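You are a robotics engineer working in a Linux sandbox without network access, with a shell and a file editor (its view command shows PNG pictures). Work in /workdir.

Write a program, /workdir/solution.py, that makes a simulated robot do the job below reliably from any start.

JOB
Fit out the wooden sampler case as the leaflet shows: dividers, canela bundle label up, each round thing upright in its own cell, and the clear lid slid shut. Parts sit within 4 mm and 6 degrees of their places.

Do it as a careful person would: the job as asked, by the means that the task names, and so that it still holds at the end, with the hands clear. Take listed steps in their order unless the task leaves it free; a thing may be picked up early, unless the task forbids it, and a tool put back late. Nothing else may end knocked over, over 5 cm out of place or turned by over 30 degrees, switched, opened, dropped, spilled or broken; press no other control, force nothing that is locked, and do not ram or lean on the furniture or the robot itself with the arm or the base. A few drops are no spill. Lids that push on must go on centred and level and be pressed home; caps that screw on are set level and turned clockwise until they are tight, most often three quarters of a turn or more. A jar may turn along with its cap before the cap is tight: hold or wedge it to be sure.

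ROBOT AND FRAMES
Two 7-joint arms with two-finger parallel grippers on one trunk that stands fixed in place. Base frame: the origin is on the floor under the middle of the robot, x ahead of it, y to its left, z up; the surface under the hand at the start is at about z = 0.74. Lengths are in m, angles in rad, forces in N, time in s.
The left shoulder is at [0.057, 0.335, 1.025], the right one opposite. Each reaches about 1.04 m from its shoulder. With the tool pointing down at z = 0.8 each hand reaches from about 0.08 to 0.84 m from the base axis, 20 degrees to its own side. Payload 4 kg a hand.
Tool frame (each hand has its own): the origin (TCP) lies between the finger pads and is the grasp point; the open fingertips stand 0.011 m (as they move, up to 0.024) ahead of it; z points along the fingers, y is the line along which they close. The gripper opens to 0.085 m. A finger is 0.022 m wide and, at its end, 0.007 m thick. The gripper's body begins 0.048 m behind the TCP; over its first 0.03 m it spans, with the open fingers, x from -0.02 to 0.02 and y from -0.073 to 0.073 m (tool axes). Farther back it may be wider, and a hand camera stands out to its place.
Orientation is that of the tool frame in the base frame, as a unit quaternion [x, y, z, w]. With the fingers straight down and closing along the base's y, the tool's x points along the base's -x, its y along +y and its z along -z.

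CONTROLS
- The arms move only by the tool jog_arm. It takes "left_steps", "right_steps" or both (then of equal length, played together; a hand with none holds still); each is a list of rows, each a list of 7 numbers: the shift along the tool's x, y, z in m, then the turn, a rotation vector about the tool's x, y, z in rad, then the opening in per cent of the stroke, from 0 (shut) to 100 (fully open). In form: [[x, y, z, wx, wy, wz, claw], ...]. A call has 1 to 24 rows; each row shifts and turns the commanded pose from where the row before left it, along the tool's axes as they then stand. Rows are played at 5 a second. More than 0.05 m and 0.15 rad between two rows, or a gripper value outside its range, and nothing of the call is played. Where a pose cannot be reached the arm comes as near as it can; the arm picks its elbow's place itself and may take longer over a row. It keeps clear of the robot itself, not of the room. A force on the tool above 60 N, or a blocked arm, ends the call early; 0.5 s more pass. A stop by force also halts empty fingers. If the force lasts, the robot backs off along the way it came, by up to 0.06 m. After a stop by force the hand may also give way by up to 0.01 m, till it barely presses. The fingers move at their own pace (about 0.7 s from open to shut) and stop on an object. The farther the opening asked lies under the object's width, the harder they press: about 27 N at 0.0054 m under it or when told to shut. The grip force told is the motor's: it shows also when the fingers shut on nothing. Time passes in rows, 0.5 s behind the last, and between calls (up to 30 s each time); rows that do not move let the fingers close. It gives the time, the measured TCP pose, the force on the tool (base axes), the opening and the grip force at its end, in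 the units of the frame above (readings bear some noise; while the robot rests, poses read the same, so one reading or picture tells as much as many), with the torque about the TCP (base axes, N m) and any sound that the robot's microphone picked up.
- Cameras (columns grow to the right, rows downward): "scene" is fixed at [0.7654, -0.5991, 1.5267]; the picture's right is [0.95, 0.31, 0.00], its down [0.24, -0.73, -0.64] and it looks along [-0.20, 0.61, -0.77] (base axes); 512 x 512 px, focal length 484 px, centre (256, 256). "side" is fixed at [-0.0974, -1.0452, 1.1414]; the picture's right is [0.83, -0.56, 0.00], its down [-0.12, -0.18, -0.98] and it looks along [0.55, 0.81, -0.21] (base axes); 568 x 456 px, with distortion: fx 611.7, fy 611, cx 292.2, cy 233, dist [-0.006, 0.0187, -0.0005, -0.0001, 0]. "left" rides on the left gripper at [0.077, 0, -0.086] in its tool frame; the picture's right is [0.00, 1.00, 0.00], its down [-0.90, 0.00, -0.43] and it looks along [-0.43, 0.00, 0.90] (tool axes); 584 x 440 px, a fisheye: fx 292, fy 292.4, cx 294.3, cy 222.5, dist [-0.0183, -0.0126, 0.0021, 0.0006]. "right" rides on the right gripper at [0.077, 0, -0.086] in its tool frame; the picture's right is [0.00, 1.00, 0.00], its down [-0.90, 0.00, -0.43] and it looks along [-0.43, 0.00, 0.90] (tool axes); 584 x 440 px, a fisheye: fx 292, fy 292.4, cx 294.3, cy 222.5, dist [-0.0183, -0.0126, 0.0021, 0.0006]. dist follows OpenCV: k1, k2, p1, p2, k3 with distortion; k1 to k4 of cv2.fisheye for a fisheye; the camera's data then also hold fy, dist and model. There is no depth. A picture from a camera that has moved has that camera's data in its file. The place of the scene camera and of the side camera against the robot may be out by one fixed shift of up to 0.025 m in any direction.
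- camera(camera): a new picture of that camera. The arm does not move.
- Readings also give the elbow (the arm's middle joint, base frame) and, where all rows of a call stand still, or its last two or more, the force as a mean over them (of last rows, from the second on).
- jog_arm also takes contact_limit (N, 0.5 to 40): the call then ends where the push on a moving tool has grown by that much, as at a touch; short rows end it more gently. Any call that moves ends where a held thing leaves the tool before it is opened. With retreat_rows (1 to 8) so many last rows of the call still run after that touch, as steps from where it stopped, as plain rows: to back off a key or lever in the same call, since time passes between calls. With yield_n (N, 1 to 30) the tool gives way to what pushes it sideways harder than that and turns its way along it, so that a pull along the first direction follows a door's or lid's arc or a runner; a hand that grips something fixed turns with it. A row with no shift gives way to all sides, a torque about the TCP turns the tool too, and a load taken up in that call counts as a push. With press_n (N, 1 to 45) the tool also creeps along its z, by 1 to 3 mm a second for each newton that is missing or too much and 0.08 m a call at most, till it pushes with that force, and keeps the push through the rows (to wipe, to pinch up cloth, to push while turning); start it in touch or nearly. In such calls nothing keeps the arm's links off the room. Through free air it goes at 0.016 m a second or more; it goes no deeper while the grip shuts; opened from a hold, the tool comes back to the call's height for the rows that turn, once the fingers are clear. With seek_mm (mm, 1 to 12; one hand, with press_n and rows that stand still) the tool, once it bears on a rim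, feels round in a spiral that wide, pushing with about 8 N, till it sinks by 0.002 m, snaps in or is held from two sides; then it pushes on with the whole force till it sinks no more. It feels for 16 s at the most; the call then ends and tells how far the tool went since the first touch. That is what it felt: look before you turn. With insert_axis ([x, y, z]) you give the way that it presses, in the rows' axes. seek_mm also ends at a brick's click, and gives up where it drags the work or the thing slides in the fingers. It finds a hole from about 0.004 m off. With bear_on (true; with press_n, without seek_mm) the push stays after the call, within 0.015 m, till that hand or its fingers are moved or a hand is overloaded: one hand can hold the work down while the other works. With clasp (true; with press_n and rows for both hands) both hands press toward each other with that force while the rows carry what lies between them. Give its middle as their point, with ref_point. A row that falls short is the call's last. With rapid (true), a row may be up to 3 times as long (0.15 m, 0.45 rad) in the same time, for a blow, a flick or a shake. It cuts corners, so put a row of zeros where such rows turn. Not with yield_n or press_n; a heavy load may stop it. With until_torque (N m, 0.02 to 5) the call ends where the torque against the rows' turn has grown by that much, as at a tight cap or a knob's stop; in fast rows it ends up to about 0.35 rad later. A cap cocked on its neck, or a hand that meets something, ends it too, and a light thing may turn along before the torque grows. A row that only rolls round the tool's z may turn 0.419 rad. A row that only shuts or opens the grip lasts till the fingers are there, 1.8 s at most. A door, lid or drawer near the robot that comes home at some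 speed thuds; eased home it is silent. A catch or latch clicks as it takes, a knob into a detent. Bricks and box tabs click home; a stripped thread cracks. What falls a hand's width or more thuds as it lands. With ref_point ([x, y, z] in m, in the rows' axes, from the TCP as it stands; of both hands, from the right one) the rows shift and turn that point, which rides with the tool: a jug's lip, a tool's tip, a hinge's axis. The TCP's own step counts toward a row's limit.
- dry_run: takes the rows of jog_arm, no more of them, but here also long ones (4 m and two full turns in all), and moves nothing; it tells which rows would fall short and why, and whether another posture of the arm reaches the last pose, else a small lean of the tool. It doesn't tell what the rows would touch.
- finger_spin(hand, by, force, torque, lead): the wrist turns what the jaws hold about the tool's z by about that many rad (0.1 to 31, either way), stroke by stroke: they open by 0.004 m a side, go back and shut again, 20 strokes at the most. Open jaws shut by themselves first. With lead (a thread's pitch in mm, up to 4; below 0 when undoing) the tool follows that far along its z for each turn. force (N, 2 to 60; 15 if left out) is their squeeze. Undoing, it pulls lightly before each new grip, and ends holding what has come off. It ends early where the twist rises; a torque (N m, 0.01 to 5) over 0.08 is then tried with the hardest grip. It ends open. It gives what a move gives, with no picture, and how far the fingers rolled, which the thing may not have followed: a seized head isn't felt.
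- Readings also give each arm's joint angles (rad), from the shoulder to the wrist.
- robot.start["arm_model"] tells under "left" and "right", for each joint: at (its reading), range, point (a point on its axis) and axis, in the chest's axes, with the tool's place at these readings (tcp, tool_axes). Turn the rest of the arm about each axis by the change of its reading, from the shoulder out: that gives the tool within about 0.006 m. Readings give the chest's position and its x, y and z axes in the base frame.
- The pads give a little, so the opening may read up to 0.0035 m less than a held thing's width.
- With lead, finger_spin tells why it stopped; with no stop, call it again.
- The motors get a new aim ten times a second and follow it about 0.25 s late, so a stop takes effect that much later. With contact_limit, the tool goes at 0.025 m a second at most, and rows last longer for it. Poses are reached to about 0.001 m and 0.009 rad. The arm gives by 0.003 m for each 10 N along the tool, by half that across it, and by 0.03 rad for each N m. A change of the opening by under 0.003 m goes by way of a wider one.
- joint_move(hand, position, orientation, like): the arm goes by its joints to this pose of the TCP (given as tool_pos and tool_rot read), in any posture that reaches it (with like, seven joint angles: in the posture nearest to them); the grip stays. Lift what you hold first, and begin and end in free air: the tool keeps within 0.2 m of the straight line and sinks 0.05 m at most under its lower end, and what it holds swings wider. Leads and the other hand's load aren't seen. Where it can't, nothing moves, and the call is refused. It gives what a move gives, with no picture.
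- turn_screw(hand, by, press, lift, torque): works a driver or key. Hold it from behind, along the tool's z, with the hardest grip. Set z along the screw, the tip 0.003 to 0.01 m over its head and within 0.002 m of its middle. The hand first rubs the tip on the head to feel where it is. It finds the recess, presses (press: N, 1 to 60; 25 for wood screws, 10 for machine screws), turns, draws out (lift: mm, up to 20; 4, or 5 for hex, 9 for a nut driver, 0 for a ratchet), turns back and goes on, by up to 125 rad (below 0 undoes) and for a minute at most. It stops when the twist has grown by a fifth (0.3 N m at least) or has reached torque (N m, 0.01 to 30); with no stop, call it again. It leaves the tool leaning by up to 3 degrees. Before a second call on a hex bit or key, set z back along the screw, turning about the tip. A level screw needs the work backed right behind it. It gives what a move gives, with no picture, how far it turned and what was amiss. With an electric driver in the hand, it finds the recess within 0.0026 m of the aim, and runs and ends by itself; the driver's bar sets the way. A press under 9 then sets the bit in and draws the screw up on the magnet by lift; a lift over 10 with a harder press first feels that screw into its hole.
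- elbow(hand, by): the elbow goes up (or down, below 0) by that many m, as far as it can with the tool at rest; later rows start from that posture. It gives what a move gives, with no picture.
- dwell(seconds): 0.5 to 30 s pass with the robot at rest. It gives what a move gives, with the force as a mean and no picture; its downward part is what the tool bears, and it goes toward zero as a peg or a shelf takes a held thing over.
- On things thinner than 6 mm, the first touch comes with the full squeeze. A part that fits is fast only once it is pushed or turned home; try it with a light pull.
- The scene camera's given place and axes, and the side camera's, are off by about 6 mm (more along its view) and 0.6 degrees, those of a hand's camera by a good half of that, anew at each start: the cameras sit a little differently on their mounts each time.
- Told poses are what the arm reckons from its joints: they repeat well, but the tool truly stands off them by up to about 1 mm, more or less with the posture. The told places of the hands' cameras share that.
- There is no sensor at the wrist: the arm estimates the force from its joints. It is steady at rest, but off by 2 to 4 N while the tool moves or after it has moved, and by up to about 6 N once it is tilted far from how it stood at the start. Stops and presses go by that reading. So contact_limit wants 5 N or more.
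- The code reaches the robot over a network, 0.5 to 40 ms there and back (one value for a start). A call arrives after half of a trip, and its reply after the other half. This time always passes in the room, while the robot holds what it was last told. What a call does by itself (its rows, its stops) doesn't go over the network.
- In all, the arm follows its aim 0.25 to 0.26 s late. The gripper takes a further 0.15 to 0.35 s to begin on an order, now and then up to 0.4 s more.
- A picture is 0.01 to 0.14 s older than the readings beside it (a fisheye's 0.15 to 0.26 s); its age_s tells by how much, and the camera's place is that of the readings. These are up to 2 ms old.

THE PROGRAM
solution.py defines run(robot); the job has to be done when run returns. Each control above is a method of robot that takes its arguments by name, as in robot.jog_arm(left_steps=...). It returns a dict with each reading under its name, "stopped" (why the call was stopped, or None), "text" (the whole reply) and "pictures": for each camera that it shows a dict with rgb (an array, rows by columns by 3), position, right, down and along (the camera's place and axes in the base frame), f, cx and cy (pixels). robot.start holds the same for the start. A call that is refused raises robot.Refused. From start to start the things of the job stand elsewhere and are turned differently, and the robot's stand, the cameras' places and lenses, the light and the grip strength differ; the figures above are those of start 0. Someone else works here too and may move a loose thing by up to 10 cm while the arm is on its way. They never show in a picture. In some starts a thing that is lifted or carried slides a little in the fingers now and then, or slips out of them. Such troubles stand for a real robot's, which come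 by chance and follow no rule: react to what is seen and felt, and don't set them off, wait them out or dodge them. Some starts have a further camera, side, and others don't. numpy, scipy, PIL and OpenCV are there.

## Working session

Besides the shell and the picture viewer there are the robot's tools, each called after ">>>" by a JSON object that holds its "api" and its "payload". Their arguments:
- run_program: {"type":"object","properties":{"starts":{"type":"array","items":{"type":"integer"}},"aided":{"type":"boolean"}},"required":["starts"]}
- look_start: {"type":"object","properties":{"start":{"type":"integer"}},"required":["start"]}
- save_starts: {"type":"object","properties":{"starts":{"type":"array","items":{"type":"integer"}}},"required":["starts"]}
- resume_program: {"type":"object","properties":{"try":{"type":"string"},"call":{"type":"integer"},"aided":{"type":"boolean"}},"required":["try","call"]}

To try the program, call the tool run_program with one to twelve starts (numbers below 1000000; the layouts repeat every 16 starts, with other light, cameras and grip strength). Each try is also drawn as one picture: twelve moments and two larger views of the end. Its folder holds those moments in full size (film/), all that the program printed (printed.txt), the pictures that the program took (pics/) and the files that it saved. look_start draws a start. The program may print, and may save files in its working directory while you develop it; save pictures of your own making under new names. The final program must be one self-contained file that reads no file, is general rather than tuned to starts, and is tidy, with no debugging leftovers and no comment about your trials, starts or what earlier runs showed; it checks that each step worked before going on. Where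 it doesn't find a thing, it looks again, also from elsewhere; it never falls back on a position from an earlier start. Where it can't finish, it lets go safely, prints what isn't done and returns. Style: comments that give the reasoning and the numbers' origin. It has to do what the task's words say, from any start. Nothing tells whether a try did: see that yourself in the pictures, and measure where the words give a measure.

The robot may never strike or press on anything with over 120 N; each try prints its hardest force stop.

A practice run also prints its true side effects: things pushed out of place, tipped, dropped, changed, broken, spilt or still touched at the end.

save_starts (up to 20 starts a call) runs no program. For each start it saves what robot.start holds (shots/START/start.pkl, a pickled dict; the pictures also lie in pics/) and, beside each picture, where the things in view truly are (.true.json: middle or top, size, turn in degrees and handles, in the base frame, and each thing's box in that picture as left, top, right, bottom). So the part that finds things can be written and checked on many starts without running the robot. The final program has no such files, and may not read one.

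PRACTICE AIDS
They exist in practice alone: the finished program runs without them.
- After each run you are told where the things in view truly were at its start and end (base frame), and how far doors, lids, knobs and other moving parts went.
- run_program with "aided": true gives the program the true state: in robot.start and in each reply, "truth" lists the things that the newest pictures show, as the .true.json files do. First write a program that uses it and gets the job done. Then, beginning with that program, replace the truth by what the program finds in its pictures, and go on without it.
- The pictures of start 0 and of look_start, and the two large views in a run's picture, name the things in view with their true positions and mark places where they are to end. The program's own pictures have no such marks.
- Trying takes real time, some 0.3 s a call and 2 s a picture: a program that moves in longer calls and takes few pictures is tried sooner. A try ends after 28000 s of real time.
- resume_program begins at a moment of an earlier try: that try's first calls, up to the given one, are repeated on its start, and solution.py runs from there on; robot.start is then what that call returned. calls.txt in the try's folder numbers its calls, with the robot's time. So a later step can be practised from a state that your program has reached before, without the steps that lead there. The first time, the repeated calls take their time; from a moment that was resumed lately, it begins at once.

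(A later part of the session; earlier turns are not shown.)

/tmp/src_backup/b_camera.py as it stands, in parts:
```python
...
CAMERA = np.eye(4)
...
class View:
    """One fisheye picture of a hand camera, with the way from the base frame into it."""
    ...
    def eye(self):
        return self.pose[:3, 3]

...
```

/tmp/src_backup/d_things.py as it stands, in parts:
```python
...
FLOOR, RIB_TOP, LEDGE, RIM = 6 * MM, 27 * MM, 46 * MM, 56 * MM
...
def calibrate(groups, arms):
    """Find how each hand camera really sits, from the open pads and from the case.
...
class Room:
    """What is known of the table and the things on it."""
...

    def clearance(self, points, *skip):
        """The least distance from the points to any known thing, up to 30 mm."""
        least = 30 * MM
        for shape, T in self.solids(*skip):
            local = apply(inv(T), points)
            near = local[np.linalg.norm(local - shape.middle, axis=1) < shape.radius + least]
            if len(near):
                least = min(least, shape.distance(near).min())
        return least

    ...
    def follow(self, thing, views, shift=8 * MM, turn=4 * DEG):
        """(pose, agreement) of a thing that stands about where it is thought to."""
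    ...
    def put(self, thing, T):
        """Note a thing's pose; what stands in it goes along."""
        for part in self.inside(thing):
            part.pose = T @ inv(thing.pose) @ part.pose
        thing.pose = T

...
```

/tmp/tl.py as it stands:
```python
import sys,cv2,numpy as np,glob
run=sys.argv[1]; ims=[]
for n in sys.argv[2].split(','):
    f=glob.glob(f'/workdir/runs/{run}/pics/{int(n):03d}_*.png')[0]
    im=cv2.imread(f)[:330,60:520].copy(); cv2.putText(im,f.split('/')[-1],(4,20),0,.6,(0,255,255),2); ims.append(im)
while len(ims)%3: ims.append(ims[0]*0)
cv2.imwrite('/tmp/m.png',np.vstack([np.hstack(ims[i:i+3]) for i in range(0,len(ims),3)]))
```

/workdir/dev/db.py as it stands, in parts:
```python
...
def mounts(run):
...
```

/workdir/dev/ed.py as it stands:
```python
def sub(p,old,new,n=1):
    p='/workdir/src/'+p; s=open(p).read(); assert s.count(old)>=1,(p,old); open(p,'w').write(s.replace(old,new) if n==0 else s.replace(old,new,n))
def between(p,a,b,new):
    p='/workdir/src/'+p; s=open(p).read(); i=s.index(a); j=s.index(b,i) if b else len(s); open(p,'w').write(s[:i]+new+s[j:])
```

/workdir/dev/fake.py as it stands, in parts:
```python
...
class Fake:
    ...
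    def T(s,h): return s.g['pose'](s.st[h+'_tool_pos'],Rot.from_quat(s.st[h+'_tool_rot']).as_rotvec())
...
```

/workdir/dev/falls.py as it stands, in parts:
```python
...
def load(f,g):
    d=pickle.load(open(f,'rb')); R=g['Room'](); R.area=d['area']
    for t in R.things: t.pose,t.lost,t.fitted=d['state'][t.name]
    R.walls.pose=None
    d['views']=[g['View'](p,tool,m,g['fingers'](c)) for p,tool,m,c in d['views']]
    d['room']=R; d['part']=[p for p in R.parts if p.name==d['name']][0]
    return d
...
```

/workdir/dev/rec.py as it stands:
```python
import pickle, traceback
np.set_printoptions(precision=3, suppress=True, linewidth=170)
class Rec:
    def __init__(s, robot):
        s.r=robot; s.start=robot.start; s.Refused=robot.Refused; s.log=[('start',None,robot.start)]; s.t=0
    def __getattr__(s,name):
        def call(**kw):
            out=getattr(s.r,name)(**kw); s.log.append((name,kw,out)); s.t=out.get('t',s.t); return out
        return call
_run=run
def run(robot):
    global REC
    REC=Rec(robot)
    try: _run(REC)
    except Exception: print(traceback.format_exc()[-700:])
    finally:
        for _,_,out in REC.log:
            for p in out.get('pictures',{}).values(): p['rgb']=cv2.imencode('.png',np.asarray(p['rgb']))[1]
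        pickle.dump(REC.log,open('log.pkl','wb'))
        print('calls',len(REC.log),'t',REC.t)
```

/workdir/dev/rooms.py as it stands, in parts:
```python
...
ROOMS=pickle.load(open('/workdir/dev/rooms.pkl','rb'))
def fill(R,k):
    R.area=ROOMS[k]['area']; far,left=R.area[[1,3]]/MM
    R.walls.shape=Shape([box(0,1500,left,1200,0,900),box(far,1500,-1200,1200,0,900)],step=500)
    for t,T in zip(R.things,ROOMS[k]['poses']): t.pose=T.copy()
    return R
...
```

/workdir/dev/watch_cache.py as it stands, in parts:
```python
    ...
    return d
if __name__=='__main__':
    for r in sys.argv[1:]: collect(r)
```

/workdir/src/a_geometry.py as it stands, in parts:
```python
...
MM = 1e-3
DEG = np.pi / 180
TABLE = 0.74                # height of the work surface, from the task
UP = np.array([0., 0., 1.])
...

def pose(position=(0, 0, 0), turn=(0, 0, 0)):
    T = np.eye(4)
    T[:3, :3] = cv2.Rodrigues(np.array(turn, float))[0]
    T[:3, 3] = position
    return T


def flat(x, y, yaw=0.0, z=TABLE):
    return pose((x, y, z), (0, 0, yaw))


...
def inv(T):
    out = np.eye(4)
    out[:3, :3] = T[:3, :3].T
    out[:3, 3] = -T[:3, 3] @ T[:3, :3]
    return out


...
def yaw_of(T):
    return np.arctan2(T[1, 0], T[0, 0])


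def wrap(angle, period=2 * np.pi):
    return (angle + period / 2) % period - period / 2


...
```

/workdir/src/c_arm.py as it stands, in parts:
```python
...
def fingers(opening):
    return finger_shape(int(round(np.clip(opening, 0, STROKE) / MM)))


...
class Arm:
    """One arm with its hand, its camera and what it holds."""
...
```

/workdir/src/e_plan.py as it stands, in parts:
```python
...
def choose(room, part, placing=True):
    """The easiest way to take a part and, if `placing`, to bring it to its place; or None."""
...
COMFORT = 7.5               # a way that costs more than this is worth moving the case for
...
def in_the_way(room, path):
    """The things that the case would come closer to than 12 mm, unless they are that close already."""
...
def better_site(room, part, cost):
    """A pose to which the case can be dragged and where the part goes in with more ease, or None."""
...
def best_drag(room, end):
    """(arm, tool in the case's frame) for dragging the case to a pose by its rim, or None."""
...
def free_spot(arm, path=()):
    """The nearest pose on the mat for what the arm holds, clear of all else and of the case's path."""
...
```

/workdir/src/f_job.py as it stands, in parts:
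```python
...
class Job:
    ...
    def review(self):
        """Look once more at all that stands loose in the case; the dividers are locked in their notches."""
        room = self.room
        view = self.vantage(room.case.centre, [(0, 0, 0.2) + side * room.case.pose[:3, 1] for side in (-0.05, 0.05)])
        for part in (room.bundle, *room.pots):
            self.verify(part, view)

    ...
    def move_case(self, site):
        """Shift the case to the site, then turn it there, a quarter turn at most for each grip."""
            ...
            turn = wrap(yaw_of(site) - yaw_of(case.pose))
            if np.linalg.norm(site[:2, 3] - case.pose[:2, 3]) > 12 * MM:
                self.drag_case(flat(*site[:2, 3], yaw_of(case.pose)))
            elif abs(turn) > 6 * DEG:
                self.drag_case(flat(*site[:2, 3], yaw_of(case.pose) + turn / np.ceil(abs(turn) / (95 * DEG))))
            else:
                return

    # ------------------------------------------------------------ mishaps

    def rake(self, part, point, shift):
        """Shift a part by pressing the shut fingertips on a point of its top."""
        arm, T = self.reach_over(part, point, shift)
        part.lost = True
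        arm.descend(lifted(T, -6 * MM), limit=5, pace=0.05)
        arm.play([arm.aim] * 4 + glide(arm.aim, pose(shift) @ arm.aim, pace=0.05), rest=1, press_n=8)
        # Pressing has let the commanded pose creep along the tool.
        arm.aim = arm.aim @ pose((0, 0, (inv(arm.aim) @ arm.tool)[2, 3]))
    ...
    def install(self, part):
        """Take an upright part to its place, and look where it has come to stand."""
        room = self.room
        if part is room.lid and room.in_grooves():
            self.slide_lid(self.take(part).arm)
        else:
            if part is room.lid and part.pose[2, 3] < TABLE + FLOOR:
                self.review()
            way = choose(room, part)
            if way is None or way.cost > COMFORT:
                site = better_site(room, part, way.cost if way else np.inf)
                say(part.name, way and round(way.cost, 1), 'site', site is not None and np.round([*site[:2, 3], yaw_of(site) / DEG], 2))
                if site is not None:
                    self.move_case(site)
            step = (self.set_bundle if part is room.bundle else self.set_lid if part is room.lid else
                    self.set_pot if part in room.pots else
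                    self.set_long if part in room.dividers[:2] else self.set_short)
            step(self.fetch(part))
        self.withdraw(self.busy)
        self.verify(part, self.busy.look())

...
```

```bash
cd /workdir; sed -n 1,215p src/e_plan.py
```

```text
# ---------------------------------------------------------------- choosing hand and grip

TILTS = np.array([0, 10, -10, 20, -20]) * DEG
SPARE = 16 * MM             # how much wider than a part the fingers come down over it


class Way:
    """One way to carry a part: the arm, the tool in the part's frame, the part's turn at the pick,
    the hand's lean there, and where the part is let go in the case's frame."""

    def __init__(self, cost, arm, grip, turn, lean, spot):
        self.cost, self.arm, self.grip, self.turn, self.lean, self.spot = cost, arm, grip, turn, lean, spot

    def pick(self, part):
        return leaning(part.pose @ self.turn @ self.grip, self.lean, part.hold.width)


def leaning(T, lean, opening):
    """The tool, leant sideways about its fingertips."""
    tips = pose((0, 0, fingertip(opening)))
    return T @ tips @ pose(turn=(lean, 0, 0)) @ inv(tips)


def off_table(T, opening):
    return min(apply(T, WRIST.skin)[:, 2].min() - 10 * MM, apply(T, fingers(opening).skin)[:, 2].min()) > TABLE


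def burden(arm, T, opening, *skip):
    """What it costs to come down to a pose: the arm's strain and the lack of room for the hand."""
    strain = max(arm.strain(T), arm.strain(lifted(T, 0.06)))
    if (strain == np.inf or np.linalg.norm((T - arm.other.berth)[:2, 3]) < 0.27 or not off_table(T, opening)
            or arm.room.clearance(apply(T, WRIST.skin), *skip) < 10 * MM):
        return np.inf
    gap = arm.room.clearance(apply(T, fingers(opening).skin), *skip)
    return strain + 3 * MM / gap if gap > 0.3 * MM else np.inf


def best_pick(arm, part, grip):
    """(cost, turn, lean) of the easiest way to take a part with this grip."""
    # A light part rights itself between the pads, so a hand at its limit may lean a little.
    for leans in ([0], [-3 * DEG, 3 * DEG], [-6 * DEG, 6 * DEG]):
        options = [(burden(arm, leaning(part.pose @ turn @ grip, lean, part.hold.width), part.hold.width + SPARE, part)
                    + 20 * abs(lean), turn, lean) for turn in part.turns()[::1 if part.period else 2] for lean in leans]
        best = min(options, key=lambda option: option[0])
        if best[0] < np.inf:
            break
    return best


def best_spot(arm, part, grip):
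    """(cost, pose in the case's frame) of the easiest way to set a part in with this grip."""
    case, opening = arm.room.case.pose, part.hold.width + 2 * MM
    options = []
    # In a corner cell the outer finger needs the pot a little toward the middle of the case.
    inward = -unit(np.sign(part.place[:3, 3] - (0, 8.5 * MM, 0)) * (1, 1, 0))
    for shift, turn in itertools.product([0] if part.period else [0, 1 * MM, 2 * MM], part.turns()):
        spot = pose(shift * inward) @ part.hold.release @ part.place @ turn
        cost = burden(arm, case @ spot @ grip, opening, part) + shift / MM
        if part is arm.room.lid:
            spot = pose((0, -LID_TRAVEL, 0)) @ spot
            cost = max(cost, burden(arm, case @ spot @ grip, opening, part))
            if arm.room.clearance(apply(case @ spot, part.shape.skin), arm.room.case, *arm.room.parts) < 5 * MM:
                cost = np.inf
        options.append((cost, spot))
    return min(options, key=lambda option: option[0])


def choose(room, part, placing=True):
    """The easiest way to take a part and, if `placing`, to bring it to its place; or None."""
    best = None
    for tilt, arm in itertools.product(TILTS, room.arms):
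        if best and best.cost < 6 * abs(tilt):
            break
        for grip in part.grips(tilt):
            pick, turn, lean = best_pick(arm, part, grip)
            if pick < np.inf:
                place, spot = best_spot(arm, part, grip) if placing else (0, None)
                cost = pick + place + 6 * abs(tilt)
                if cost < (best.cost if best else np.inf):
                    best = Way(cost, arm, grip, turn, lean, spot)
    return best


def best_touch(room, part, point, shift):
    """(arm, tool pose) for the shut fingertips to bear on a point of a part and go on by a shift, or None."""
    options = []
    for arm, azimuth, tilt in itertools.product(room.arms, yaw_of(room.case.pose) + np.radians(range(0, 360, 15)),
                                                TILTS):
        T = hand_pose(point + 11 * MM * abs(np.sin(tilt)) * UP, azimuth, tilt) @ pose((0, 0, -fingertip(0)))
        cost = max(burden(arm, pose(s) @ T, 0, part) for s in (0 * shift, shift))
        options.append((cost + 6 * abs(tilt) + np.linalg.norm(arm.lack(T) * (1, 1, 1, 0.1, 0.1, 0.1)), arm, T))
    cost, arm, T = min(options, key=lambda option: option[0])
    return (arm, T) if cost < np.inf else None


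def best_push(room):
    """(arm, tool in the case's frame) at which the open fingers' edges have pushed the bundle home."""
    options = []
    for arm, side, tilt in itertools.product(room.arms, (1, -1), TILTS):
        # A finger's edge is 11 mm from its middle; where the tips trail, it bears 23 mm above them.
        lead = 11 * MM + max(0, -23 * MM * np.tan(side * tilt))
        tips = (0, room.bundle.place[1, 3] - room.bundle.hold.width / 2 - lead, 12 * MM + 11 * MM * abs(np.sin(tilt)))
        T = hand_pose(tips, side * np.pi / 2, tilt) @ pose((0, 0, -fingertip(STROKE)))
        cost = max(burden(arm, room.case.pose @ pose((0, y * MM, 0)) @ T, STROKE, room.bundle) for y in (0, -22))
        options.append((cost + 6 * abs(tilt) + np.linalg.norm(arm.lack(room.case.pose @ T)[:3]), arm, T))
    cost, arm, T = min(options, key=lambda option: option[0])
    if cost == np.inf:
        raise Setback('no hand can push the bundle', lost=room.bundle)
    return arm, T


# ---------------------------------------------------------------- moving the case

COMFORT = 7.5               # a way that costs more than this is worth moving the case for
FOOTPRINT = Shape([box(-102, 102, -84, 84, 0, 56)], step=12)


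def between(start, end, count=8):
    """Poses of the case on the way from start to end: first it is shifted, then turned on the spot."""
    turn = wrap(yaw_of(end) - yaw_of(start))
    shifted = [flat(*(start[:2, 3] + u * (end - start)[:2, 3]), yaw_of(start)) for u in np.linspace(0, 1, count)[1:]]
    return shifted + [flat(*end[:2, 3], yaw_of(start) + u * turn) for u in np.linspace(0, 1, 2 * count)[1:]]


def swept(path, points):
    """The least distance between the points and the case as it goes along a path."""
    return FOOTPRINT.distance(np.concatenate([apply(inv(T), points) for T in path])).min()


def in_the_way(room, path):
    """The things that the case would come closer to than 12 mm, unless they are that close already."""
    things = [t for t in room.things
              if t.pose is not None and t not in (room.case, room.walls, *room.inside(room.case))]
    skins = [apply(t.pose, t.shape.skin[t.shape.skin[:, 2] < RIM]) for t in things]
    return [t for t, skin in zip(things, skins)
            if swept(path, skin) < min(12 * MM, swept([room.case.pose], skin) - 3 * MM)
            or swept(path[-1:], skin) < 8 * MM]


def better_site(room, part, cost):
    """A pose to which the case can be dragged and where the part goes in with more ease, or None."""
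    start, poses = room.case.pose, [t.pose for t in room.things]
    picks = [(6 * abs(tilt) + best_pick(arm, part, grip)[0], arm, grip)
             for tilt in TILTS for arm in room.arms for grip in part.grips(tilt)]
    picks = [pick for pick in sorted(picks, key=lambda pick: pick[0])[:5] if pick[0] < cost]
    # Both arms work best about 0.55 m ahead, between the shoulders.
    spots = [start[:2, 3] + (x, y) for x in np.arange(-10, 6) * 0.02 for y in np.arange(-5, 6) * 0.025]
    spots.sort(key=lambda p: 0.4 * np.linalg.norm(p - start[:2, 3]) + max(0.05, np.linalg.norm(p - (0.55, 0.02))))
    best, limit = None, cost - 1.5
    for turn in sorted(np.arange(-150, 181, 30) * DEG, key=abs) if picks else ():
        # Round things in the way can be set aside; try the best site for each number of them.
        sites = {}
        for site in (flat(*spot, yaw_of(start) + turn) for spot in spots):
            if outside(apply(site, FOOTPRINT.skin), room.area).max() < -5 * MM:
                blocking = in_the_way(room, between(start, site))
                if set(blocking) <= set(room.pots):
                    sites.setdefault(len(blocking), (site, blocking))
                    if not blocking:
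                        break
        for site, blocking in sites.values():
            for pot in blocking:
                pot.pose = None
            room.put(room.case, site)
            cost = min(pick + best_spot(arm, part, grip)[0] for pick, arm, grip in picks) + len(blocking) + abs(turn)
            for thing, T in zip(room.things, poses):
                thing.pose = T
            if cost < limit:
                best, limit = site, cost
        if best is not None and limit < picks[0][0] + 6:
            break
    return best


def best_drag(room, end):
    """(arm, tool in the case's frame) for dragging the case to a pose by its rim, or None."""
    case, options = room.case, []
    # Midway along a side wall or the back wall; 12 mm down, the tips stay above all that is inside.
    holds = [(97.5, 0, 90), (97.5, 0, -90), (-97.5, 0, 90), (-97.5, 0, -90), (0, 79.5, 0), (0, 79.5, 180)]
    for arm, (x, y, azimuth), tilt in itertools.product(room.arms, holds, TILTS[:3]):
        grip = hand_pose((x * MM, y * MM, 44 * MM + 11 * MM * abs(np.sin(tilt))), azimuth * DEG, tilt)
        grip = grip @ pose((0, 0, -fingertip(9 * MM)))
        cost = max(burden(arm, T @ grip, 9 * MM + SPARE, case, *room.inside(case))
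                   for T in [case.pose, *between(case.pose, end, 4)])
        options.append((cost + 6 * abs(tilt), arm, grip))
    cost, arm, grip = min(options, key=lambda option: option[0])
    return (arm, grip) if cost < np.inf else None


# ---------------------------------------------------------------- fallen parts
# A part that can't be taken by its usual hold is pinched wherever there is room and stood up on the
# mat. A pot is turned by a quarter at a time by tilting the hand; a long part changes hands for that.

STANDOFF = 0.2              # from here a hand goes straight to a part that the other one holds


def frame(closing, approach, tips, width):
    """The tool pose with these directions whose fingertips meet a thing of this width at a point."""
    T = np.eye(4)
    T[:3] = np.c_[np.cross(closing, approach), closing, approach, tips - fingertip(width) * approach]
    return T


def resting(part, up):
    """The part's pose on a level surface at the origin, with a direction of its own pointing up."""
    axis = np.cross(up, UP)
    T = pose(turn=(unit(axis) if axis.any() else np.array([1, 0, 0])) * np.arccos(np.clip(up[2], -1, 1)))
    T[:3, 3] = -np.r_[apply(T, part.shape.middle)[:2], apply(T, part.shape.skin)[:, 2].min()]
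    return T


def rests(part, grip, width, give=1 * MM):
    """(quarter turns from upright, resting pose) for each way that a hand with this grip can set the part down."""
    found = []
```

```bash
cd /workdir/dev; cat > picm.py <<'E'
"""Measures the pots in the case frame from a final run's saved pictures."""
from logs import *
import json,re
def picviews(run):
    out=[]; mounts={'left':np.zeros(6),'right':np.zeros(6)}
    for f in sorted(glob.glob(f'/workdir/runs/{run}/pics/*.png')):
        n,side=re.findall(r'(\d+)_(\w+)\.png',f)[0]
        if side not in mounts: continue
        p=json.load(open(f[:-3]+'json')); p['rgb']=cv2.imread(f)[...,::-1].copy()
        C=np.eye(4); C[:3]=np.c_[p['right'],p['down'],p['along'],p['position']]
        U,_,Vt=np.linalg.svd(C[:3,:3]); C[:3,:3]=U@Vt
        out.append((int(n),side,p,C@inv(CAMERA)))
    return out,mounts
if __name__=='__main__':
    run=sys.argv[1]; P,mounts=picviews(run); P={n:(s,p,T) for n,s,p,T in P}
    class A: 
        def __init__(s,m): s.mount=m; s.load=None
    arms=[A(mounts['right']),A(mounts['left'])]
    def V(n,o): s,p,T=P[n]; return View(p,T,mounts[s],fingers(o))
    room=Room(); room.arms=arms; room.walls.pose=None
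    x,y,a=map(float,sys.argv[2].split(','))
    ns=sorted(P); vs=[V(n,.086) for n in ns[:10] if P[n][2][2,3]>.9]
    room.case.pose=flat(x,y,a*DEG); g=[vs,room.case.pose]; calibrate([g],arms); print(len(vs),mounts['right']*1e3,mounts['left']*1e3)
    for spec in sys.argv[3:]:
        n,o,x,y,a=map(float,spec.split(',')); v=V(int(n),o*MM)
        room.case.pose=flat(x,y,a*DEG)
        for p in room.parts[:-1]: p.pose=room.case.pose@p.place
        for sh in (20,8): T,ag=room.follow(room.case,[v],sh*MM); room.put(room.case,T)
        s='%d case %.4f %.4f %.1f (%.2f) '%(n,*T[:2,3],yaw_of(T)/DEG,ag)
        for p in [room.bundle]+room.pots:
            U,ag=room.follow(p,[v]); d=(inv(T)@U-p.place)[:2,3]*1e3; s+=' %s %4.1f %4.1f (%.1f)'%(p.name[:3],*d,ag)
        print(s)
E
python3 picm.py 032_start220 0.613,-0.014,93 292,86,0.613,-0.014,93 296,26,0.613,-0.014,93 303,26,0.573,-0.014,93 309,26,0.573,-0.014,93 318,26,0.573,-0.014,4; python3 /tmp/tl.py 032_start223 304,312,318,328,335,359;  ls /workdir/runs/032_start223/pics | grep png | tail -30 | tr '\n' ' '
```

```text
7 [-4.547 -2.204 -5.203  1.488  5.789 -0.575] [ 3.357  1.493 -4.168 -3.913 -4.33   0.243]
292 case 0.6150 -0.0149 93.4 (1.00)  can -0.1  1.2 (0.9) cop  0.7  1.4 (1.0) mir  0.5  0.0 (1.0) ros  0.8  0.8 (1.0) cha  0.3  0.7 (1.0) cla  0.5  0.2 (1.0) pin -1.5  1.0 (1.0)
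296 case 0.6149 -0.0151 93.3 (0.99)  can -0.0  1.4 (0.8) cop  0.7  1.3 (1.0) mir  0.5 -0.0 (1.0) ros  0.8  0.6 (1.0) cha  0.1  0.6 (1.0) cla  0.2  0.1 (1.0) pin -1.4  0.9 (1.0)
303 case 0.5753 -0.0156 92.8 (1.00)  can -0.1  1.3 (0.8) cop  0.8  1.2 (1.0) mir  0.4 -0.1 (1.0) ros  0.7  0.5 (1.0) cha  0.1  0.6 (1.0) cla  0.1  0.0 (0.9) pin -1.6  0.8 (1.0)
309 case 0.5754 -0.0158 92.8 (0.99)  can  0.8  0.2 (0.9) cop  0.6  1.4 (1.0) mir  0.6  0.0 (1.0) ros  1.0  0.6 (1.0) cha -0.0  0.5 (1.0) cla  0.7  0.2 (1.0) pin -1.2  0.5 (1.0)
318 case 0.5742 -0.0137 3.9 (0.99)  can  0.7  0.3 (0.9) cop  1.0  0.2 (1.0) mir  0.7 -0.0 (1.0) ros  1.1  0.8 (1.0) cha  2.9 -3.1 (1.0) cla  3.7 -2.1 (1.0) pin  0.8  1.2 (1.0)
238_left.png 240_left.png 244_left.png 248_left.png 251_left.png 255_left.png 257_left.png 263_left.png 266_left.png 273_left.png 278_left.png 280_left.png 285_left.png 288_left.png 293_left.png 297_left.png 299_left.png 304_left.png 312_left.png 318_left.png 328_left.png 331_right.png 335_right.png 338_right.png 341_right.png 345_right.png 349_right.png 352_right.png 354_right.png 359_right.png 
```

View /tmp/m.png

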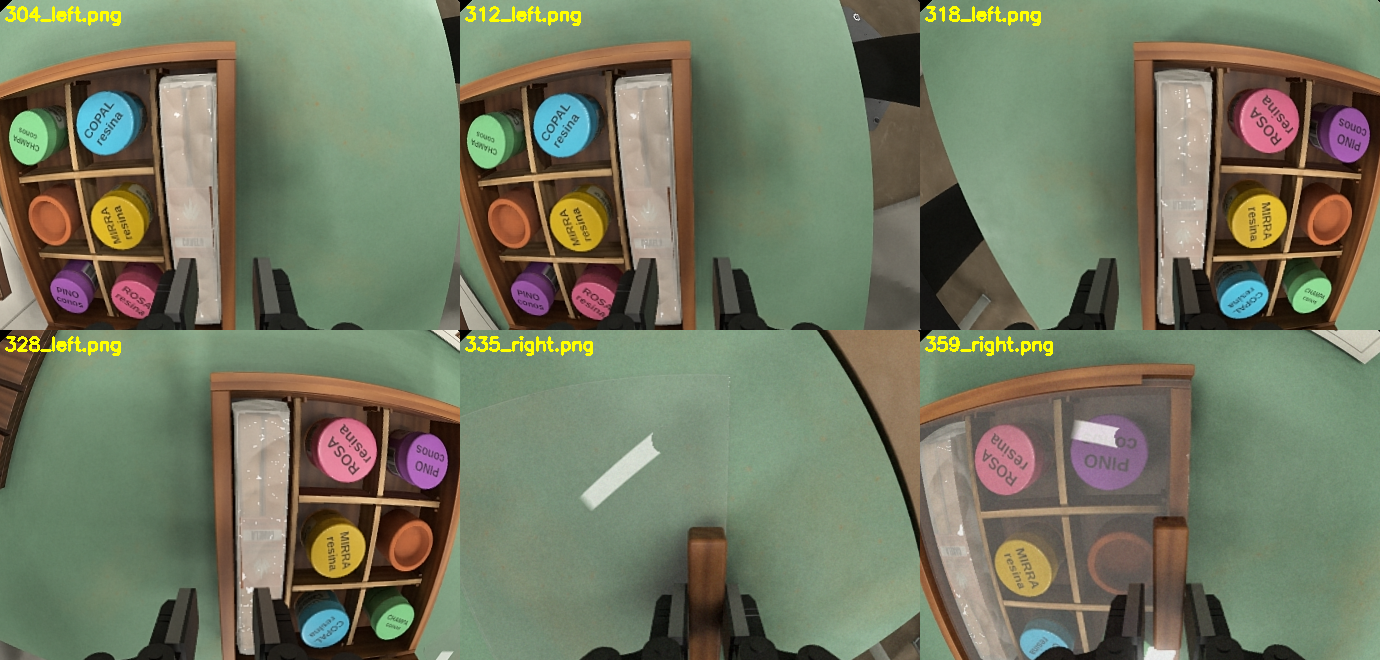

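```bash
cd /workdir/dev; ls; grep -n "contextlib" ../src/*; sed -n 1,60p t_falls.py; cat ed.py; python3 picm.py 032_start219 0.66,0.043,-180 $(ls ../runs/032_start219/pics | grep png | tail -14 | head -4 | cut -c1-3 | sed 's/$/,86,0.658,0.042,-180/')
```

```text
a.py
agree.py
b.py
base0.py
base1.py
base2.py
build.py
cal_cache.py
calls.py
chaos.py
db.py
drops.pkl
drops.py
ed.py
elbows.py
fake.py
falls.py
fit1.py
geo.py
kin.py
logs.py
m_drop.py
m_lid.py
m_steps.py
m_survey.py
mont.py
mounts.pkl
notes.py
picks.py
picm.py
plan.py
rec.py
replay.py
rooms.pkl
rooms.py
runs
show.py
slips.py
t_bundle.py
t_cal.py
t_cal2.py
t_cal3.py
t_case.py
t_colour.py
t_colour2.py
t_falls.py
t_find.py
t_holder.py
t_holder2.py
t_leaflet.py
t_roll.py
t_trace.py
t_watch.py
watch_cache.py
../src/a_geometry.py:9:import contextlib
../src/c_arm.py:331:            with contextlib.suppress(self.robot.Refused):
"""t_falls.py part-of-n : traces the cached falls with the present source"""
from falls import *
import time
g=lib('/workdir/dev/notes.py'); g['note']=lambda *a:None
for kv in sys.argv[3:]: exec(kv,g)
FILES=sorted(glob.glob(DIR+'/'+os.environ.get('PAT','*')+'.pkl'))
sel=[f for f in FILES if pickle.load(open(f,'rb'))['sure']==(sys.argv[2]!='weak')]
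k,n=map(int,sys.argv[1].split('/'))
T0=g['Trace']; last=[]
class Tr(T0):
    def anywhere(s): r=T0.anywhere(s); last.append((r,getattr(s,'visible',0),s)); return r
g['Trace']=Tr
for f in sel[k::n]:
    d=load(f,g); R,p=d['room'],d['part']; t0=time.time()
    R.trace(p,d['views'],d['reach'],d['sure']); (sc,T),vis,_=last[-1]; dt=time.time()-t0
    ts=[t for t in d['truth'] if t['name']==g['NAMES'].get(p.name,p.name)]
    line='%s %s %-9s v%d %.2f vis %.2f %2.0fs'%(d['run'][1:3],d['run'][9:]+':%d'%d['n'],p.name[:9],len(d['views']),sc,vis,dt)
    if ts and T is not None:
        c=apply(T,p.shape.middle); t=min(ts,key=lambda t:np.linalg.norm(t['centre']-c)); e=(c-t['centre'])@T[:3,:3]*1e3
        tl=np.arccos(np.clip(T[2,2],-1,1))/DEG; fold=lambda a:min(a,180-a)
        line+=' e[%3.0f %3.0f %3.0f] dt%3.0f'%(*e,fold(tl)-fold(t['tilt']))
    if sys.argv[2]=='false':
        ghost=g['Thing']('g',p.shape,body=None); big=g['Shape']([g['box'](*np.c_[p.body.skin.min(0)*1e3-3,p.body.skin.max(0)*1e3+3].ravel())])
        class Tf(Tr):
            def __init__(s,v,sh,col,area,mat,cov,masked,firm): T0.__init__(s,v,sh,col,area+(-.05,.05,-.05,.05),mat,cov,masked+[(big,T)],firm)
        g['Trace']=Tf; R.trace(p,d['views'],d['reach'],True); g['Trace']=Tr
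        line+='  false %.2f vis %.2f'%(last[-1][0][0],last[-1][1])
    print(line,flush=True)
def sub(p,old,new,n=1):
    p='/workdir/src/'+p; s=open(p).read(); assert s.count(old)>=1,(p,old); open(p,'w').write(s.replace(old,new) if n==0 else s.replace(old,new,n))
def between(p,a,b,new):
    p='/workdir/src/'+p; s=open(p).read(); i=s.index(a); j=s.index(b,i) if b else len(s); open(p,'w').write(s[:i]+new+s[j:])
7 [-3.333  0.565  5.657 -2.256 -4.32   2.411] [-0.783  0.18  -4.764  1.494 -8.508 -1.971]
276 case 0.6603 0.0404 179.2 (0.97)  can  0.0  0.0 (0.0) cop  0.0  0.0 (0.0) mir  0.0  0.0 (0.0) ros  0.0  0.0 (0.0) cha  0.0 -0.0 (0.0) cla  0.0 -0.0 (0.0) pin -0.0  5.3 (0.3)
279 case 0.6606 0.0408 179.3 (0.88)  can -1.1  0.3 (0.8) cop  0.3  1.7 (1.0) mir  0.3  0.1 (1.0) ros  0.7 -0.1 (1.0) cha  1.3  0.3 (1.0) cla -0.9 -0.0 (1.0) pin -3.0  7.3 (0.3)
282 case 0.6603 0.0402 179.2 (0.86)  can -1.5  0.3 (0.9) cop  0.8  1.8 (1.0) mir  0.2  0.2 (1.0) ros  0.2  0.1 (1.0) cha  1.9  0.9 (1.0) cla -1.0  0.5 (1.0) pin -0.4  0.4 (0.4)
287 case 0.6591 0.0402 179.6 (0.93)  can -1.6  0.2 (0.9) cop  0.6  1.9 (1.0) mir  0.1  0.3 (1.0) ros  0.1  0.1 (1.0) cha  1.6  0.8 (1.0) cla -1.2  0.5 (1.0) pin -1.3  1.7 (1.0)
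```

```bash
cd /workdir/dev; cat plan.py rooms.py | head -90; sed -n 322,334p ../src/c_arm.py; cat build.py
```

```text
from rooms import *
from fake import Fake
import time
for k in map(int,sys.argv[1:]):
    R=fill(Room(),k); f=Fake(ROOMS[k]['start'],G); R.arms=[Arm(f,s,R) for s in('right','left')]
    out=[]; t0=time.time()
    for p in R.parts:
        w=choose(R,p)
        if w is None or w.cost>COMFORT:
            t=time.time(); site=better_site(R,p,w.cost if w else np.inf)
            out.append('[%s %.1f -> %s %.0fs]'%(p.name[:5],w.cost if w else np.inf,None if site is None else np.round([*(site[:2,3]-R.case.pose[:2,3])*100,wrap(yaw_of(site)-yaw_of(R.case.pose))/DEG]).astype(int),time.time()-t))
            if site is not None:
                path=between(R.case.pose,site)
                for q in in_the_way(R,path):
                    w=choose(R,q,False); a=w.arm; a.load=q; a.grasp=inv(w.grip); q.pose=q.pose@w.turn; old=q.pose; q.pose=free_spot(a,path); a.load=None; out.append('aside %s %.2f'%(q.name[:4],np.linalg.norm((old-q.pose)[:2,3])))
                mid=flat(*site[:2,3],yaw_of(R.case.pose)); turn=wrap(yaw_of(site)-yaw_of(mid)); n=int(np.ceil(abs(turn)/(95*DEG)))
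                for T in [mid]+[mid@pose(turn=turn*(i+1)/n*UP) for i in range(n)]:
                    d=best_drag(R,T); out.append('D'+(d[0].side[0] if d else 'XXX')); R.put(R.case,T)
            w=choose(R,p)
        out.append('%s%.1f'%(w.arm.side[0],w.cost) if w else 'XXX')
        p.pose=R.case.pose@p.place
    print(k,' '.join(out),'%.0fs'%(time.time()-t0),flush=True)
"""Rooms as the survey logs give them (cached), for offline planning tests."""
from logs import *
import os
def survey_room(k):
    d=glob.glob(f'/workdir/runs/00[78]_start{32+k}')[0]
    L=log(d); T=truths(L); V=views(L); R=Room(); arms=list(ARMS.values())
    R.map_table(V)
    for th in [R.case,R.leaflet,R.holder,*R.pots,R.bundle,R.lid]:
        if th is R.leaflet: th.pose=R.search(th,V,np.arange(-99,-80,1.5)*DEG)[1]; continue
        th.pose=R.find(th,V)
        if th is R.case: g=[[V,th.pose]]; calibrate(g,arms); th.pose=g[0][1]; R.map_table(V)

    R.case.pose=nearest(R.case.pose,flat(0,0,T['wooden sampler case'][0]['yaw']*DEG),np.pi)
    R.lid.pose=nearest(R.lid.pose,flat(0,0,T['clear sliding lid'][0]['yaw']*DEG),np.pi)
    return dict(area=R.area,poses=[t.pose for t in R.things],start={k:v for k,v in L[0][2].items() if k!='pictures'})
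if not os.path.exists('/workdir/dev/rooms.pkl'): pickle.dump([survey_room(k) for k in range(16)],open('/workdir/dev/rooms.pkl','wb'))
ROOMS=pickle.load(open('/workdir/dev/rooms.pkl','rb'))
def fill(R,k):
    R.area=ROOMS[k]['area']; far,left=R.area[[1,3]]/MM
    R.walls.shape=Shape([box(0,1500,left,1200,0,900),box(far,1500,-1200,1200,0,900)],step=500)
    for t,T in zip(R.things,ROOMS[k]['poses']): t.pose=T.copy()
    return R
def draw(R,label='',s=380,extra=()):
    im=np.full((int(.85*s),int(1.25*s),3),255,np.uint8)
    P=lambda p:np.int32(np.stack([(0.65-np.asarray(p)[...,1])*s,(1.1-np.asarray(p)[...,0])*s],-1))
    a=R.area; cv2.rectangle(im,tuple(P((a[0],a[2]))),tuple(P((a[1],a[3]))),(200,235,200),-1)
    for y in(-.335,.335): cv2.circle(im,tuple(P((.057,y))),int(.72*s),(200,200,200),1)
    for t in R.things[1:]:
        if t.pose is None: continue
        for part in t.shape.parts: cv2.polylines(im,[cv2.convexHull(P(apply(t.pose,part)))],True,(0,0,0) if t is not R.lid else (255,0,0),1)
    cv2.arrowedLine(im,tuple(P(R.case.pose[:3,3])),tuple(P(apply(R.case.pose,(0,-.235,0)))),(0,0,255),1)
    for T in extra:
        for part in CASE.parts[:1]: cv2.polylines(im,[cv2.convexHull(P(apply(T,part)))],True,(255,0,255),1)
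        cv2.arrowedLine(im,tuple(P(T[:3,3])),tuple(P(apply(T,(0,-.235,0)))),(255,0,255),1)
    cv2.putText(im,str(label),(4,18),0,.6,(0,0,0),2)
    return im
if __name__=='__main__':
    tile([draw(fill(Room(),k),k) for k in range(16)],4)
    for k in range(16): R=fill(Room(),k); print(k,R.area,R.case.pose[:2,3],round(yaw_of(R.case.pose)/DEG),R.leaflet.pose[:2,3])
        self.aim = self.onward(-0.3 * self.lack(self.aim))

    def straighten(self):
        """Put the elbow back on top: rows let it drift, until it nears the wall or a joint's limit."""
        self.move(self.above(self.aim, 0.09))
        joints = self.chain.upright(self.aim)
        if self.chain.allows(joints) and np.abs(joints - self.joints).max() > 0.15:
            turn = turn_of(self.aim)
            angle = np.linalg.norm(turn)
            with contextlib.suppress(self.robot.Refused):
                self.read(self.robot.joint_move(
                    hand=self.side, position=self.aim[:3, 3].tolist(), like=joints.tolist(),
                    orientation=[*(unit(turn) * np.sin(angle / 2)).tolist(), float(np.cos(angle / 2))]))
"""build.py [main.py]: concatenates src/*.py (+ a dev main and the recorder) into solution.py"""
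import sys,glob,re
final=len(sys.argv)<2
s=''.join(open(f).read() for f in sorted(glob.glob('/workdir/src/*.py')))
if final:
    s=re.sub(r'(?m)^ *(note|say)\(.*\n','',s)
else:
    s=s.replace("print(f'Setback: {trouble}.')\n            say('   at', len(REC.log))","print(f'Setback: {trouble}.', len(REC.log))")
    s+='\n\nsay=print\n'
    for f in sys.argv[1:]: s+='\n\n'+open(f).read()
    s+='\n\n'+open('/workdir/dev/rec.py').read()
compile(s,'solution.py','exec')
open('/workdir/solution.py','w').write(s)
```

```bash
cd /workdir/dev; cat > /tmp/e.py <<'E'
import sys; sys.path.insert(0,'/workdir/dev')
from ed import *
sub('d_things.py','''    def clearance(self, points, *skip):
''','''    @contextlib.contextmanager
    def without(self, things):
        """For planning ahead: these things don't count as solids meanwhile."""
        lost = [thing.lost for thing in things]
        for thing in things:
            thing.lost = True
        try:
            yield
        finally:
            for thing, was in zip(things, lost):
                thing.lost = was

    def clearance(self, points, *skip):
''')
sub('f_job.py','''    # ------------------------------------------------------------ mishaps
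''','''    def make_way(self, part):
        """Move the case if the part can't be set in with ease where it stands."""
        room = self.room
        # By the time that the lid goes on, the pots are off the table.
        with room.without(room.pots if part is room.lid else ()):
            way = choose(room, part)
            cost = way.cost if way else np.inf
            site = better_site(room, part, cost) if cost > COMFORT else None
        if site is not None:
            say(part.name, round(cost, 1), 'site', np.round([*site[:2, 3], yaw_of(site) / DEG], 2))
            self.move_case(site)

    # ------------------------------------------------------------ mishaps
''')
between('f_job.py','''            if part is room.lid and part.pose[2, 3] < TABLE + FLOOR:
''','''            step = (self.set_bundle''','''            # Loose pots creep in their cells when the case is turned, so the lid's way in is cleared before them.
            if part is room.pots[0]:
                self.make_way(room.lid)
            self.make_way(part)
            if part is room.lid and part.pose[2, 3] < TABLE + FLOOR:
                self.review()
''')
E
python3 /tmp/e.py; cat > plan.py <<'E'
from rooms import *
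from fake import Fake
import time
def make_way(R,p,out):
    with R.without(R.pots if p is R.lid else ()):
        w=choose(R,p); c=w.cost if w else np.inf; t=time.time()
        site=better_site(R,p,c) if c>COMFORT else None
    if c>COMFORT: out.append('[%s %.1f -> %s %.0fs]'%(p.name[:5],c,None if site is None else np.round([*(site[:2,3]-R.case.pose[:2,3])*100,wrap(yaw_of(site)-yaw_of(R.case.pose))/DEG]).astype(int),time.time()-t))
    if site is not None:
        path=between(R.case.pose,site)
        for q in in_the_way(R,path):
            w=choose(R,q,False); a=w.arm; a.load=q; a.grasp=inv(w.grip); q.pose=q.pose@w.turn; old=q.pose; a.width=q.hold.width; q.pose=free_spot(a,path); a.load=None; out.append('aside %s %.2f'%(q.name[:4],np.linalg.norm((old-q.pose)[:2,3])))
        mid=flat(*site[:2,3],yaw_of(R.case.pose)); turn=wrap(yaw_of(site)-yaw_of(mid)); n=int(np.ceil(abs(turn)/(95*DEG)))
        for T in [mid]+[mid@pose(turn=turn*(i+1)/n*UP) for i in range(n)]:
            d=best_drag(R,T); out.append('D'+(d[0].side[0] if d else 'XXX')); R.put(R.case,T)
for k in map(int,sys.argv[1:]):
    R=fill(Room(),k); f=Fake(ROOMS[k]['start'],G); R.arms=[Arm(f,s,R) for s in('right','left')]
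    out=[]; t0=time.time()
    for p in R.parts:
        if p is R.pots[0]: make_way(R,R.lid,out)
        make_way(R,p,out)
        w=choose(R,p)
        out.append('%s%.1f'%(w.arm.side[0],w.cost) if w else 'XXX')
        p.pose=R.case.pose@p.place
    print(k,' '.join(out),'%.0fs'%(time.time()-t0),flush=True)
E
(python3 plan.py 0 1 2 3 4 5 6 7 > /tmp/p1.txt 2>&1 &) ; python3 plan.py 8 9 10 11 12 13 14 15 > /tmp/p2.txt 2>&1; sleep 20; cat /tmp/p1.txt /tmp/p2.txt
```

```text
0 r4.1 l5.9 l3.4 l3.2 l3.7 l2.4 l2.1 l3.2 l5.6 l3.3 l5.6 r1.7 16s
1 r3.2 l5.8 l2.9 l3.2 l3.3 l2.4 l2.2 l2.5 l5.7 l2.3 l5.5 l1.4 18s
2 [canel 9.9 -> [-8  0  0] 0s] aside pino 0.27 Dl r4.4 l6.0 l2.9 l3.2 l3.2 l2.4 l2.1 r2.4 l5.8 l2.3 l5.9 r1.6 23s
3 r2.8 l5.8 l2.9 l3.2 l3.2 l2.3 l2.1 l3.7 l5.6 l2.2 r5.5 r1.4 20s
4 r2.5 l5.8 l2.8 l3.2 l3.2 l2.3 l2.2 l2.4 r5.5 l2.3 l5.4 l2.3 24s
5 r2.6 l5.9 l2.9 l3.2 l3.2 l2.3 l2.2 r2.4 r5.6 l3.5 l5.6 r1.5 28s
6 [canel inf -> [-12   2   0] 1s] aside copa 0.21 aside pino 0.33 Dr r4.1 l6.7 l3.0 l3.3 l3.3 r3.5 l2.1 l2.9 [champ 7.6 -> None 10s] l7.6 l2.5 l5.8 r1.4 32s
7 r3.5 l5.8 l2.9 l3.2 l3.2 r2.3 l2.2 l2.4 l5.6 l2.3 l5.5 r1.3 28s
8 [canel 12.8 -> [-6 -2  0] 0s] Dr r6.7 l6.4 l3.0 l3.3 l3.5 l2.4 l2.2 l3.9 l5.7 l2.4 l5.6 r1.6 21s
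9 r3.3 l6.0 l3.0 l3.2 l3.2 l2.4 l2.1 l2.4 l5.6 l2.4 l5.6 r1.3 20s
10 r3.3 l6.4 l3.0 l3.4 l3.3 l3.3 l2.2 l2.3 l5.7 l4.7 l5.7 l1.7 16s
11 r3.4 l7.2 l3.3 l4.1 l3.3 l4.0 l2.7 l4.9 r6.2 l2.5 l5.7 l4.1 14s
12 r2.6 l5.9 l3.4 l3.7 l3.2 [lid inf -> [ -6   5 -60] 0s] aside rosa 0.24 aside cham 0.07 aside clay 0.07 Dr Dr l2.3 l2.1 r3.2 l5.6 l2.3 l5.5 r1.3 26s
13 [canel 9.9 -> [-6 -2  0] 0s] Dl r3.3 [plain 11.8 -> None 13s] l11.8 l4.2 l3.7 l3.3 l2.4 l2.1 r2.4 l5.7 l2.3 l5.7 r1.5 40s
14 r2.6 l5.8 l2.9 l3.3 l3.2 l2.4 l2.1 l2.3 l5.6 l2.3 r5.6 l1.4 26s
15 r4.1 l6.0 l3.5 l3.3 l3.2 [lid inf -> [ -4 -10 -60] 1s] Dl Dr r2.4 l2.3 l3.4 l5.6 l3.4 l5.6 r1.3 21s
```

```bash
cd /workdir/dev; cat > late.py <<'E'
_mw=Job.make_way
def _late(s,part):
    if part is s.room.lid and not s.room.pots[0].fitted: return
    _mw(s,part)
Job.make_way=_late
E
python3 build.py notes.py late.py; cat chaos.py
```

```text
# development only: lets parts fall over the case, to exercise the recovery
_carry=Job.carry; DROPPED=set(); P=0.6; RNG=[]
def carry(s,arm,spot):
    part=arm.load
    if not RNG: RNG.append(np.random.default_rng(int(abs(s.robot.start['left_tool_pos'][0])*1e5)+SEED))
    rng=RNG[0]
    if part.name not in DROPPED:
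        DROPPED.add(part.name)
        if rng.random()<P:
            goal=s.over(arm,spot,75*MM); back=np.r_[unit((arm.aim-goal)[:2,3]),0]; d=max(0,rng.uniform(-.02,.12))
            mid=pose(back*d)@goal@pose(turn=rng.uniform(-3,3)*d*UP)
            if arm.strain(mid)==np.inf: mid=pose(back*d)@goal
            arm.travel(mid); arm.load=None
            arm.run(glide(mid,pose(-back*d*.3)@mid,pace=.15),claw=arm.width+20*MM,rest=3)
            part.pose=arm.tool@arm.grasp; arm.grip(0)
            raise Setback(f'the {part.name} DROPPED {d*1e3:.0f}',lost=part)
    _carry(s,arm,spot)
Job.carry=carry
SEED=0
```

>>> {"api": "run_program", "payload": {"starts": [220,223], "aided": true}}

```text
start 220: the program ran to its end; ended at 570 s after 327 calls; force stops 0; side effects: none; picture: runs/033_start220/film.png
truly, at the start (base frame, m): wooden sampler case middle [0.613, -0.014, 0.768], turned 93.0 degrees; plain long divider middle [0.643, 0.303, 0.76], turned -89.0 degrees; slotted long divider middle [0.607, 0.302, 0.76], turned -89.0 degrees; short divider middle [0.571, 0.302, 0.76], turned -89.0 degrees; short divider middle [0.535, 0.302, 0.76], turned -89.0 degrees; copal resin tin middle [0.435, 0.315, 0.756], turned -47.0 degrees; mirra resin tin middle [0.523, 0.405, 0.756], turned 116.0 degrees; rosa resin tin middle [0.423, -0.008, 0.756], turned -33.0 degrees; champa cone tub middle [0.606, 0.158, 0.758], turned -71.0 degrees; clay cone burner middle [0.499, 0.188, 0.755], turned 15.0 degrees; pino cone tub middle [0.357, 0.107, 0.758], turned -45.0 degrees; canela bar bundle middle [0.653, -0.304, 0.757], turned -17.0 degrees; clear sliding lid middle [0.481, -0.32, 0.749], turned -70.0 degrees; divider holder middle [0.589,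 0.302, 0.748], turned -89.0 degrees; leaflet middle [0.834, 0.013, 0.873], turned -90.0 degrees
truly, at the end (base frame, m): wooden sampler case middle [0.576, -0.015, 0.768], turned 4.0 degrees; plain long divider middle [0.574, 0.022, 0.758], turned -176.0 degrees; slotted long divider middle [0.577, -0.035, 0.758], turned -176.0 degrees; short divider middle [0.546, -0.037, 0.758], turned -86.0 degrees; short divider middle [0.609, -0.032, 0.758], turned -86.0 degrees; copal resin tin middle [0.513, -0.011, 0.762], turned 177.0 degrees; mirra resin tin middle [0.576, -0.006, 0.762], turned -52.0 degrees; rosa resin tin middle [0.638, -0.002, 0.762], turned -129.0 degrees; champa cone tub middle [0.518, -0.068, 0.764], turned -148.0 degrees; clay cone burner middle [0.582, -0.065, 0.761], turned -84.0 degrees; pino cone tub middle [0.643, -0.057, 0.764], turned -151.0 degrees; canela bar bundle middle [0.571, 0.043, 0.763], turned -86.0 degrees; clear sliding lid middle [0.576, -0.019, 0.795], turned 4.0 degrees; rosa bar bundle middle [0.463, -0.737, 0.753], turned -90.0 degrees; divider holder middle [0.588, 0.302, 0.748], turned -90.0 degrees; pino bar bundle middle [0.463, -0.803, 0.753], turned -90.0 degrees
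case [[0.98, 0.8], [0.99, 0.7]]
lid inf site [ 0.58 -0.01  2.93]
Setback: the champa tub is not in its place. 279
The case is fitted out and shut.
calls 328 t 569.6

start 223: the program ran to its end; ended at 582 s after 333 calls; force stops 0; side effects: none; picture: runs/033_start223/film.png
truly, at the start (base frame, m): wooden sampler case middle [0.658, 0.079, 0.768], turned 74.0 degrees; plain long divider middle [0.711, 0.305, 0.76], turned -105.0 degrees; slotted long divider middle [0.677, 0.315, 0.76], turned -105.0 degrees; short divider middle [0.642, 0.324, 0.76], turned -105.0 degrees; short divider middle [0.607, 0.334, 0.76], turned -105.0 degrees; copal resin tin middle [0.448, -0.039, 0.756], turned -128.0 degrees; mirra resin tin middle [0.535, 0.411, 0.756], turned -56.0 degrees; rosa resin tin middle [0.501, 0.332, 0.756], turned -174.0 degrees; champa cone tub middle [0.514, 0.234, 0.758], turned -2.0 degrees; clay cone burner middle [0.46, 0.483, 0.755], turned -99.0 degrees; pino cone tub middle [0.508, 0.072, 0.758], turned 100.0 degrees; canela bar bundle middle [0.708, -0.155, 0.757], turned 178.0 degrees; clear sliding lid middle [0.524, -0.27, 0.749], turned -37.0 degrees; divider holder middle [0.659, 0.32, 0.748], turned -105.0 degrees
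truly, at the end (base frame, m): wooden sampler case middle [0.597, 0.025, 0.768], turned 15.0 degrees; plain long divider middle [0.588, 0.06, 0.758], turned 15.0 degrees; slotted long divider middle [0.603, 0.005, 0.758], turned 15.0 degrees; short divider middle [0.572, -0.003, 0.758], turned 105.0 degrees; short divider middle [0.634, 0.014, 0.758], turned 105.0 degrees; copal resin tin middle [0.535, 0.016, 0.762], turned 152.0 degrees; mirra resin tin middle [0.595, 0.033, 0.762], turned -145.0 degrees; rosa resin tin middle [0.656, 0.05, 0.762], turned 62.0 degrees; champa cone tub middle [0.551, -0.039, 0.764], turned -98.0 degrees; clay cone burner middle [0.613, -0.023, 0.761], turned 165.0 degrees; pino cone tub middle [0.671, -0.005, 0.764], turned 97.0 degrees; canela bar bundle middle [0.583, 0.082, 0.763], turned 105.0 degrees; clear sliding lid middle [0.598, 0.021, 0.795], turned 15.0 degrees; rosa bar bundle middle [0.513, -0.687, 0.753], turned -90.0 degrees; pino bar bundle middle [0.513, -0.753, 0.753], turned -90.0 degrees; divider holder middle [0.659, 0.319, 0.748], turned -105.0 degrees
case [[0.99, 0.71], [1.0, 0.77]]
lid inf site [ 0.6   0.02 15.06]
Setback: the champa tub is not in its place. 285
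The case is fitted out and shut.
calls 334 t 581.8
```

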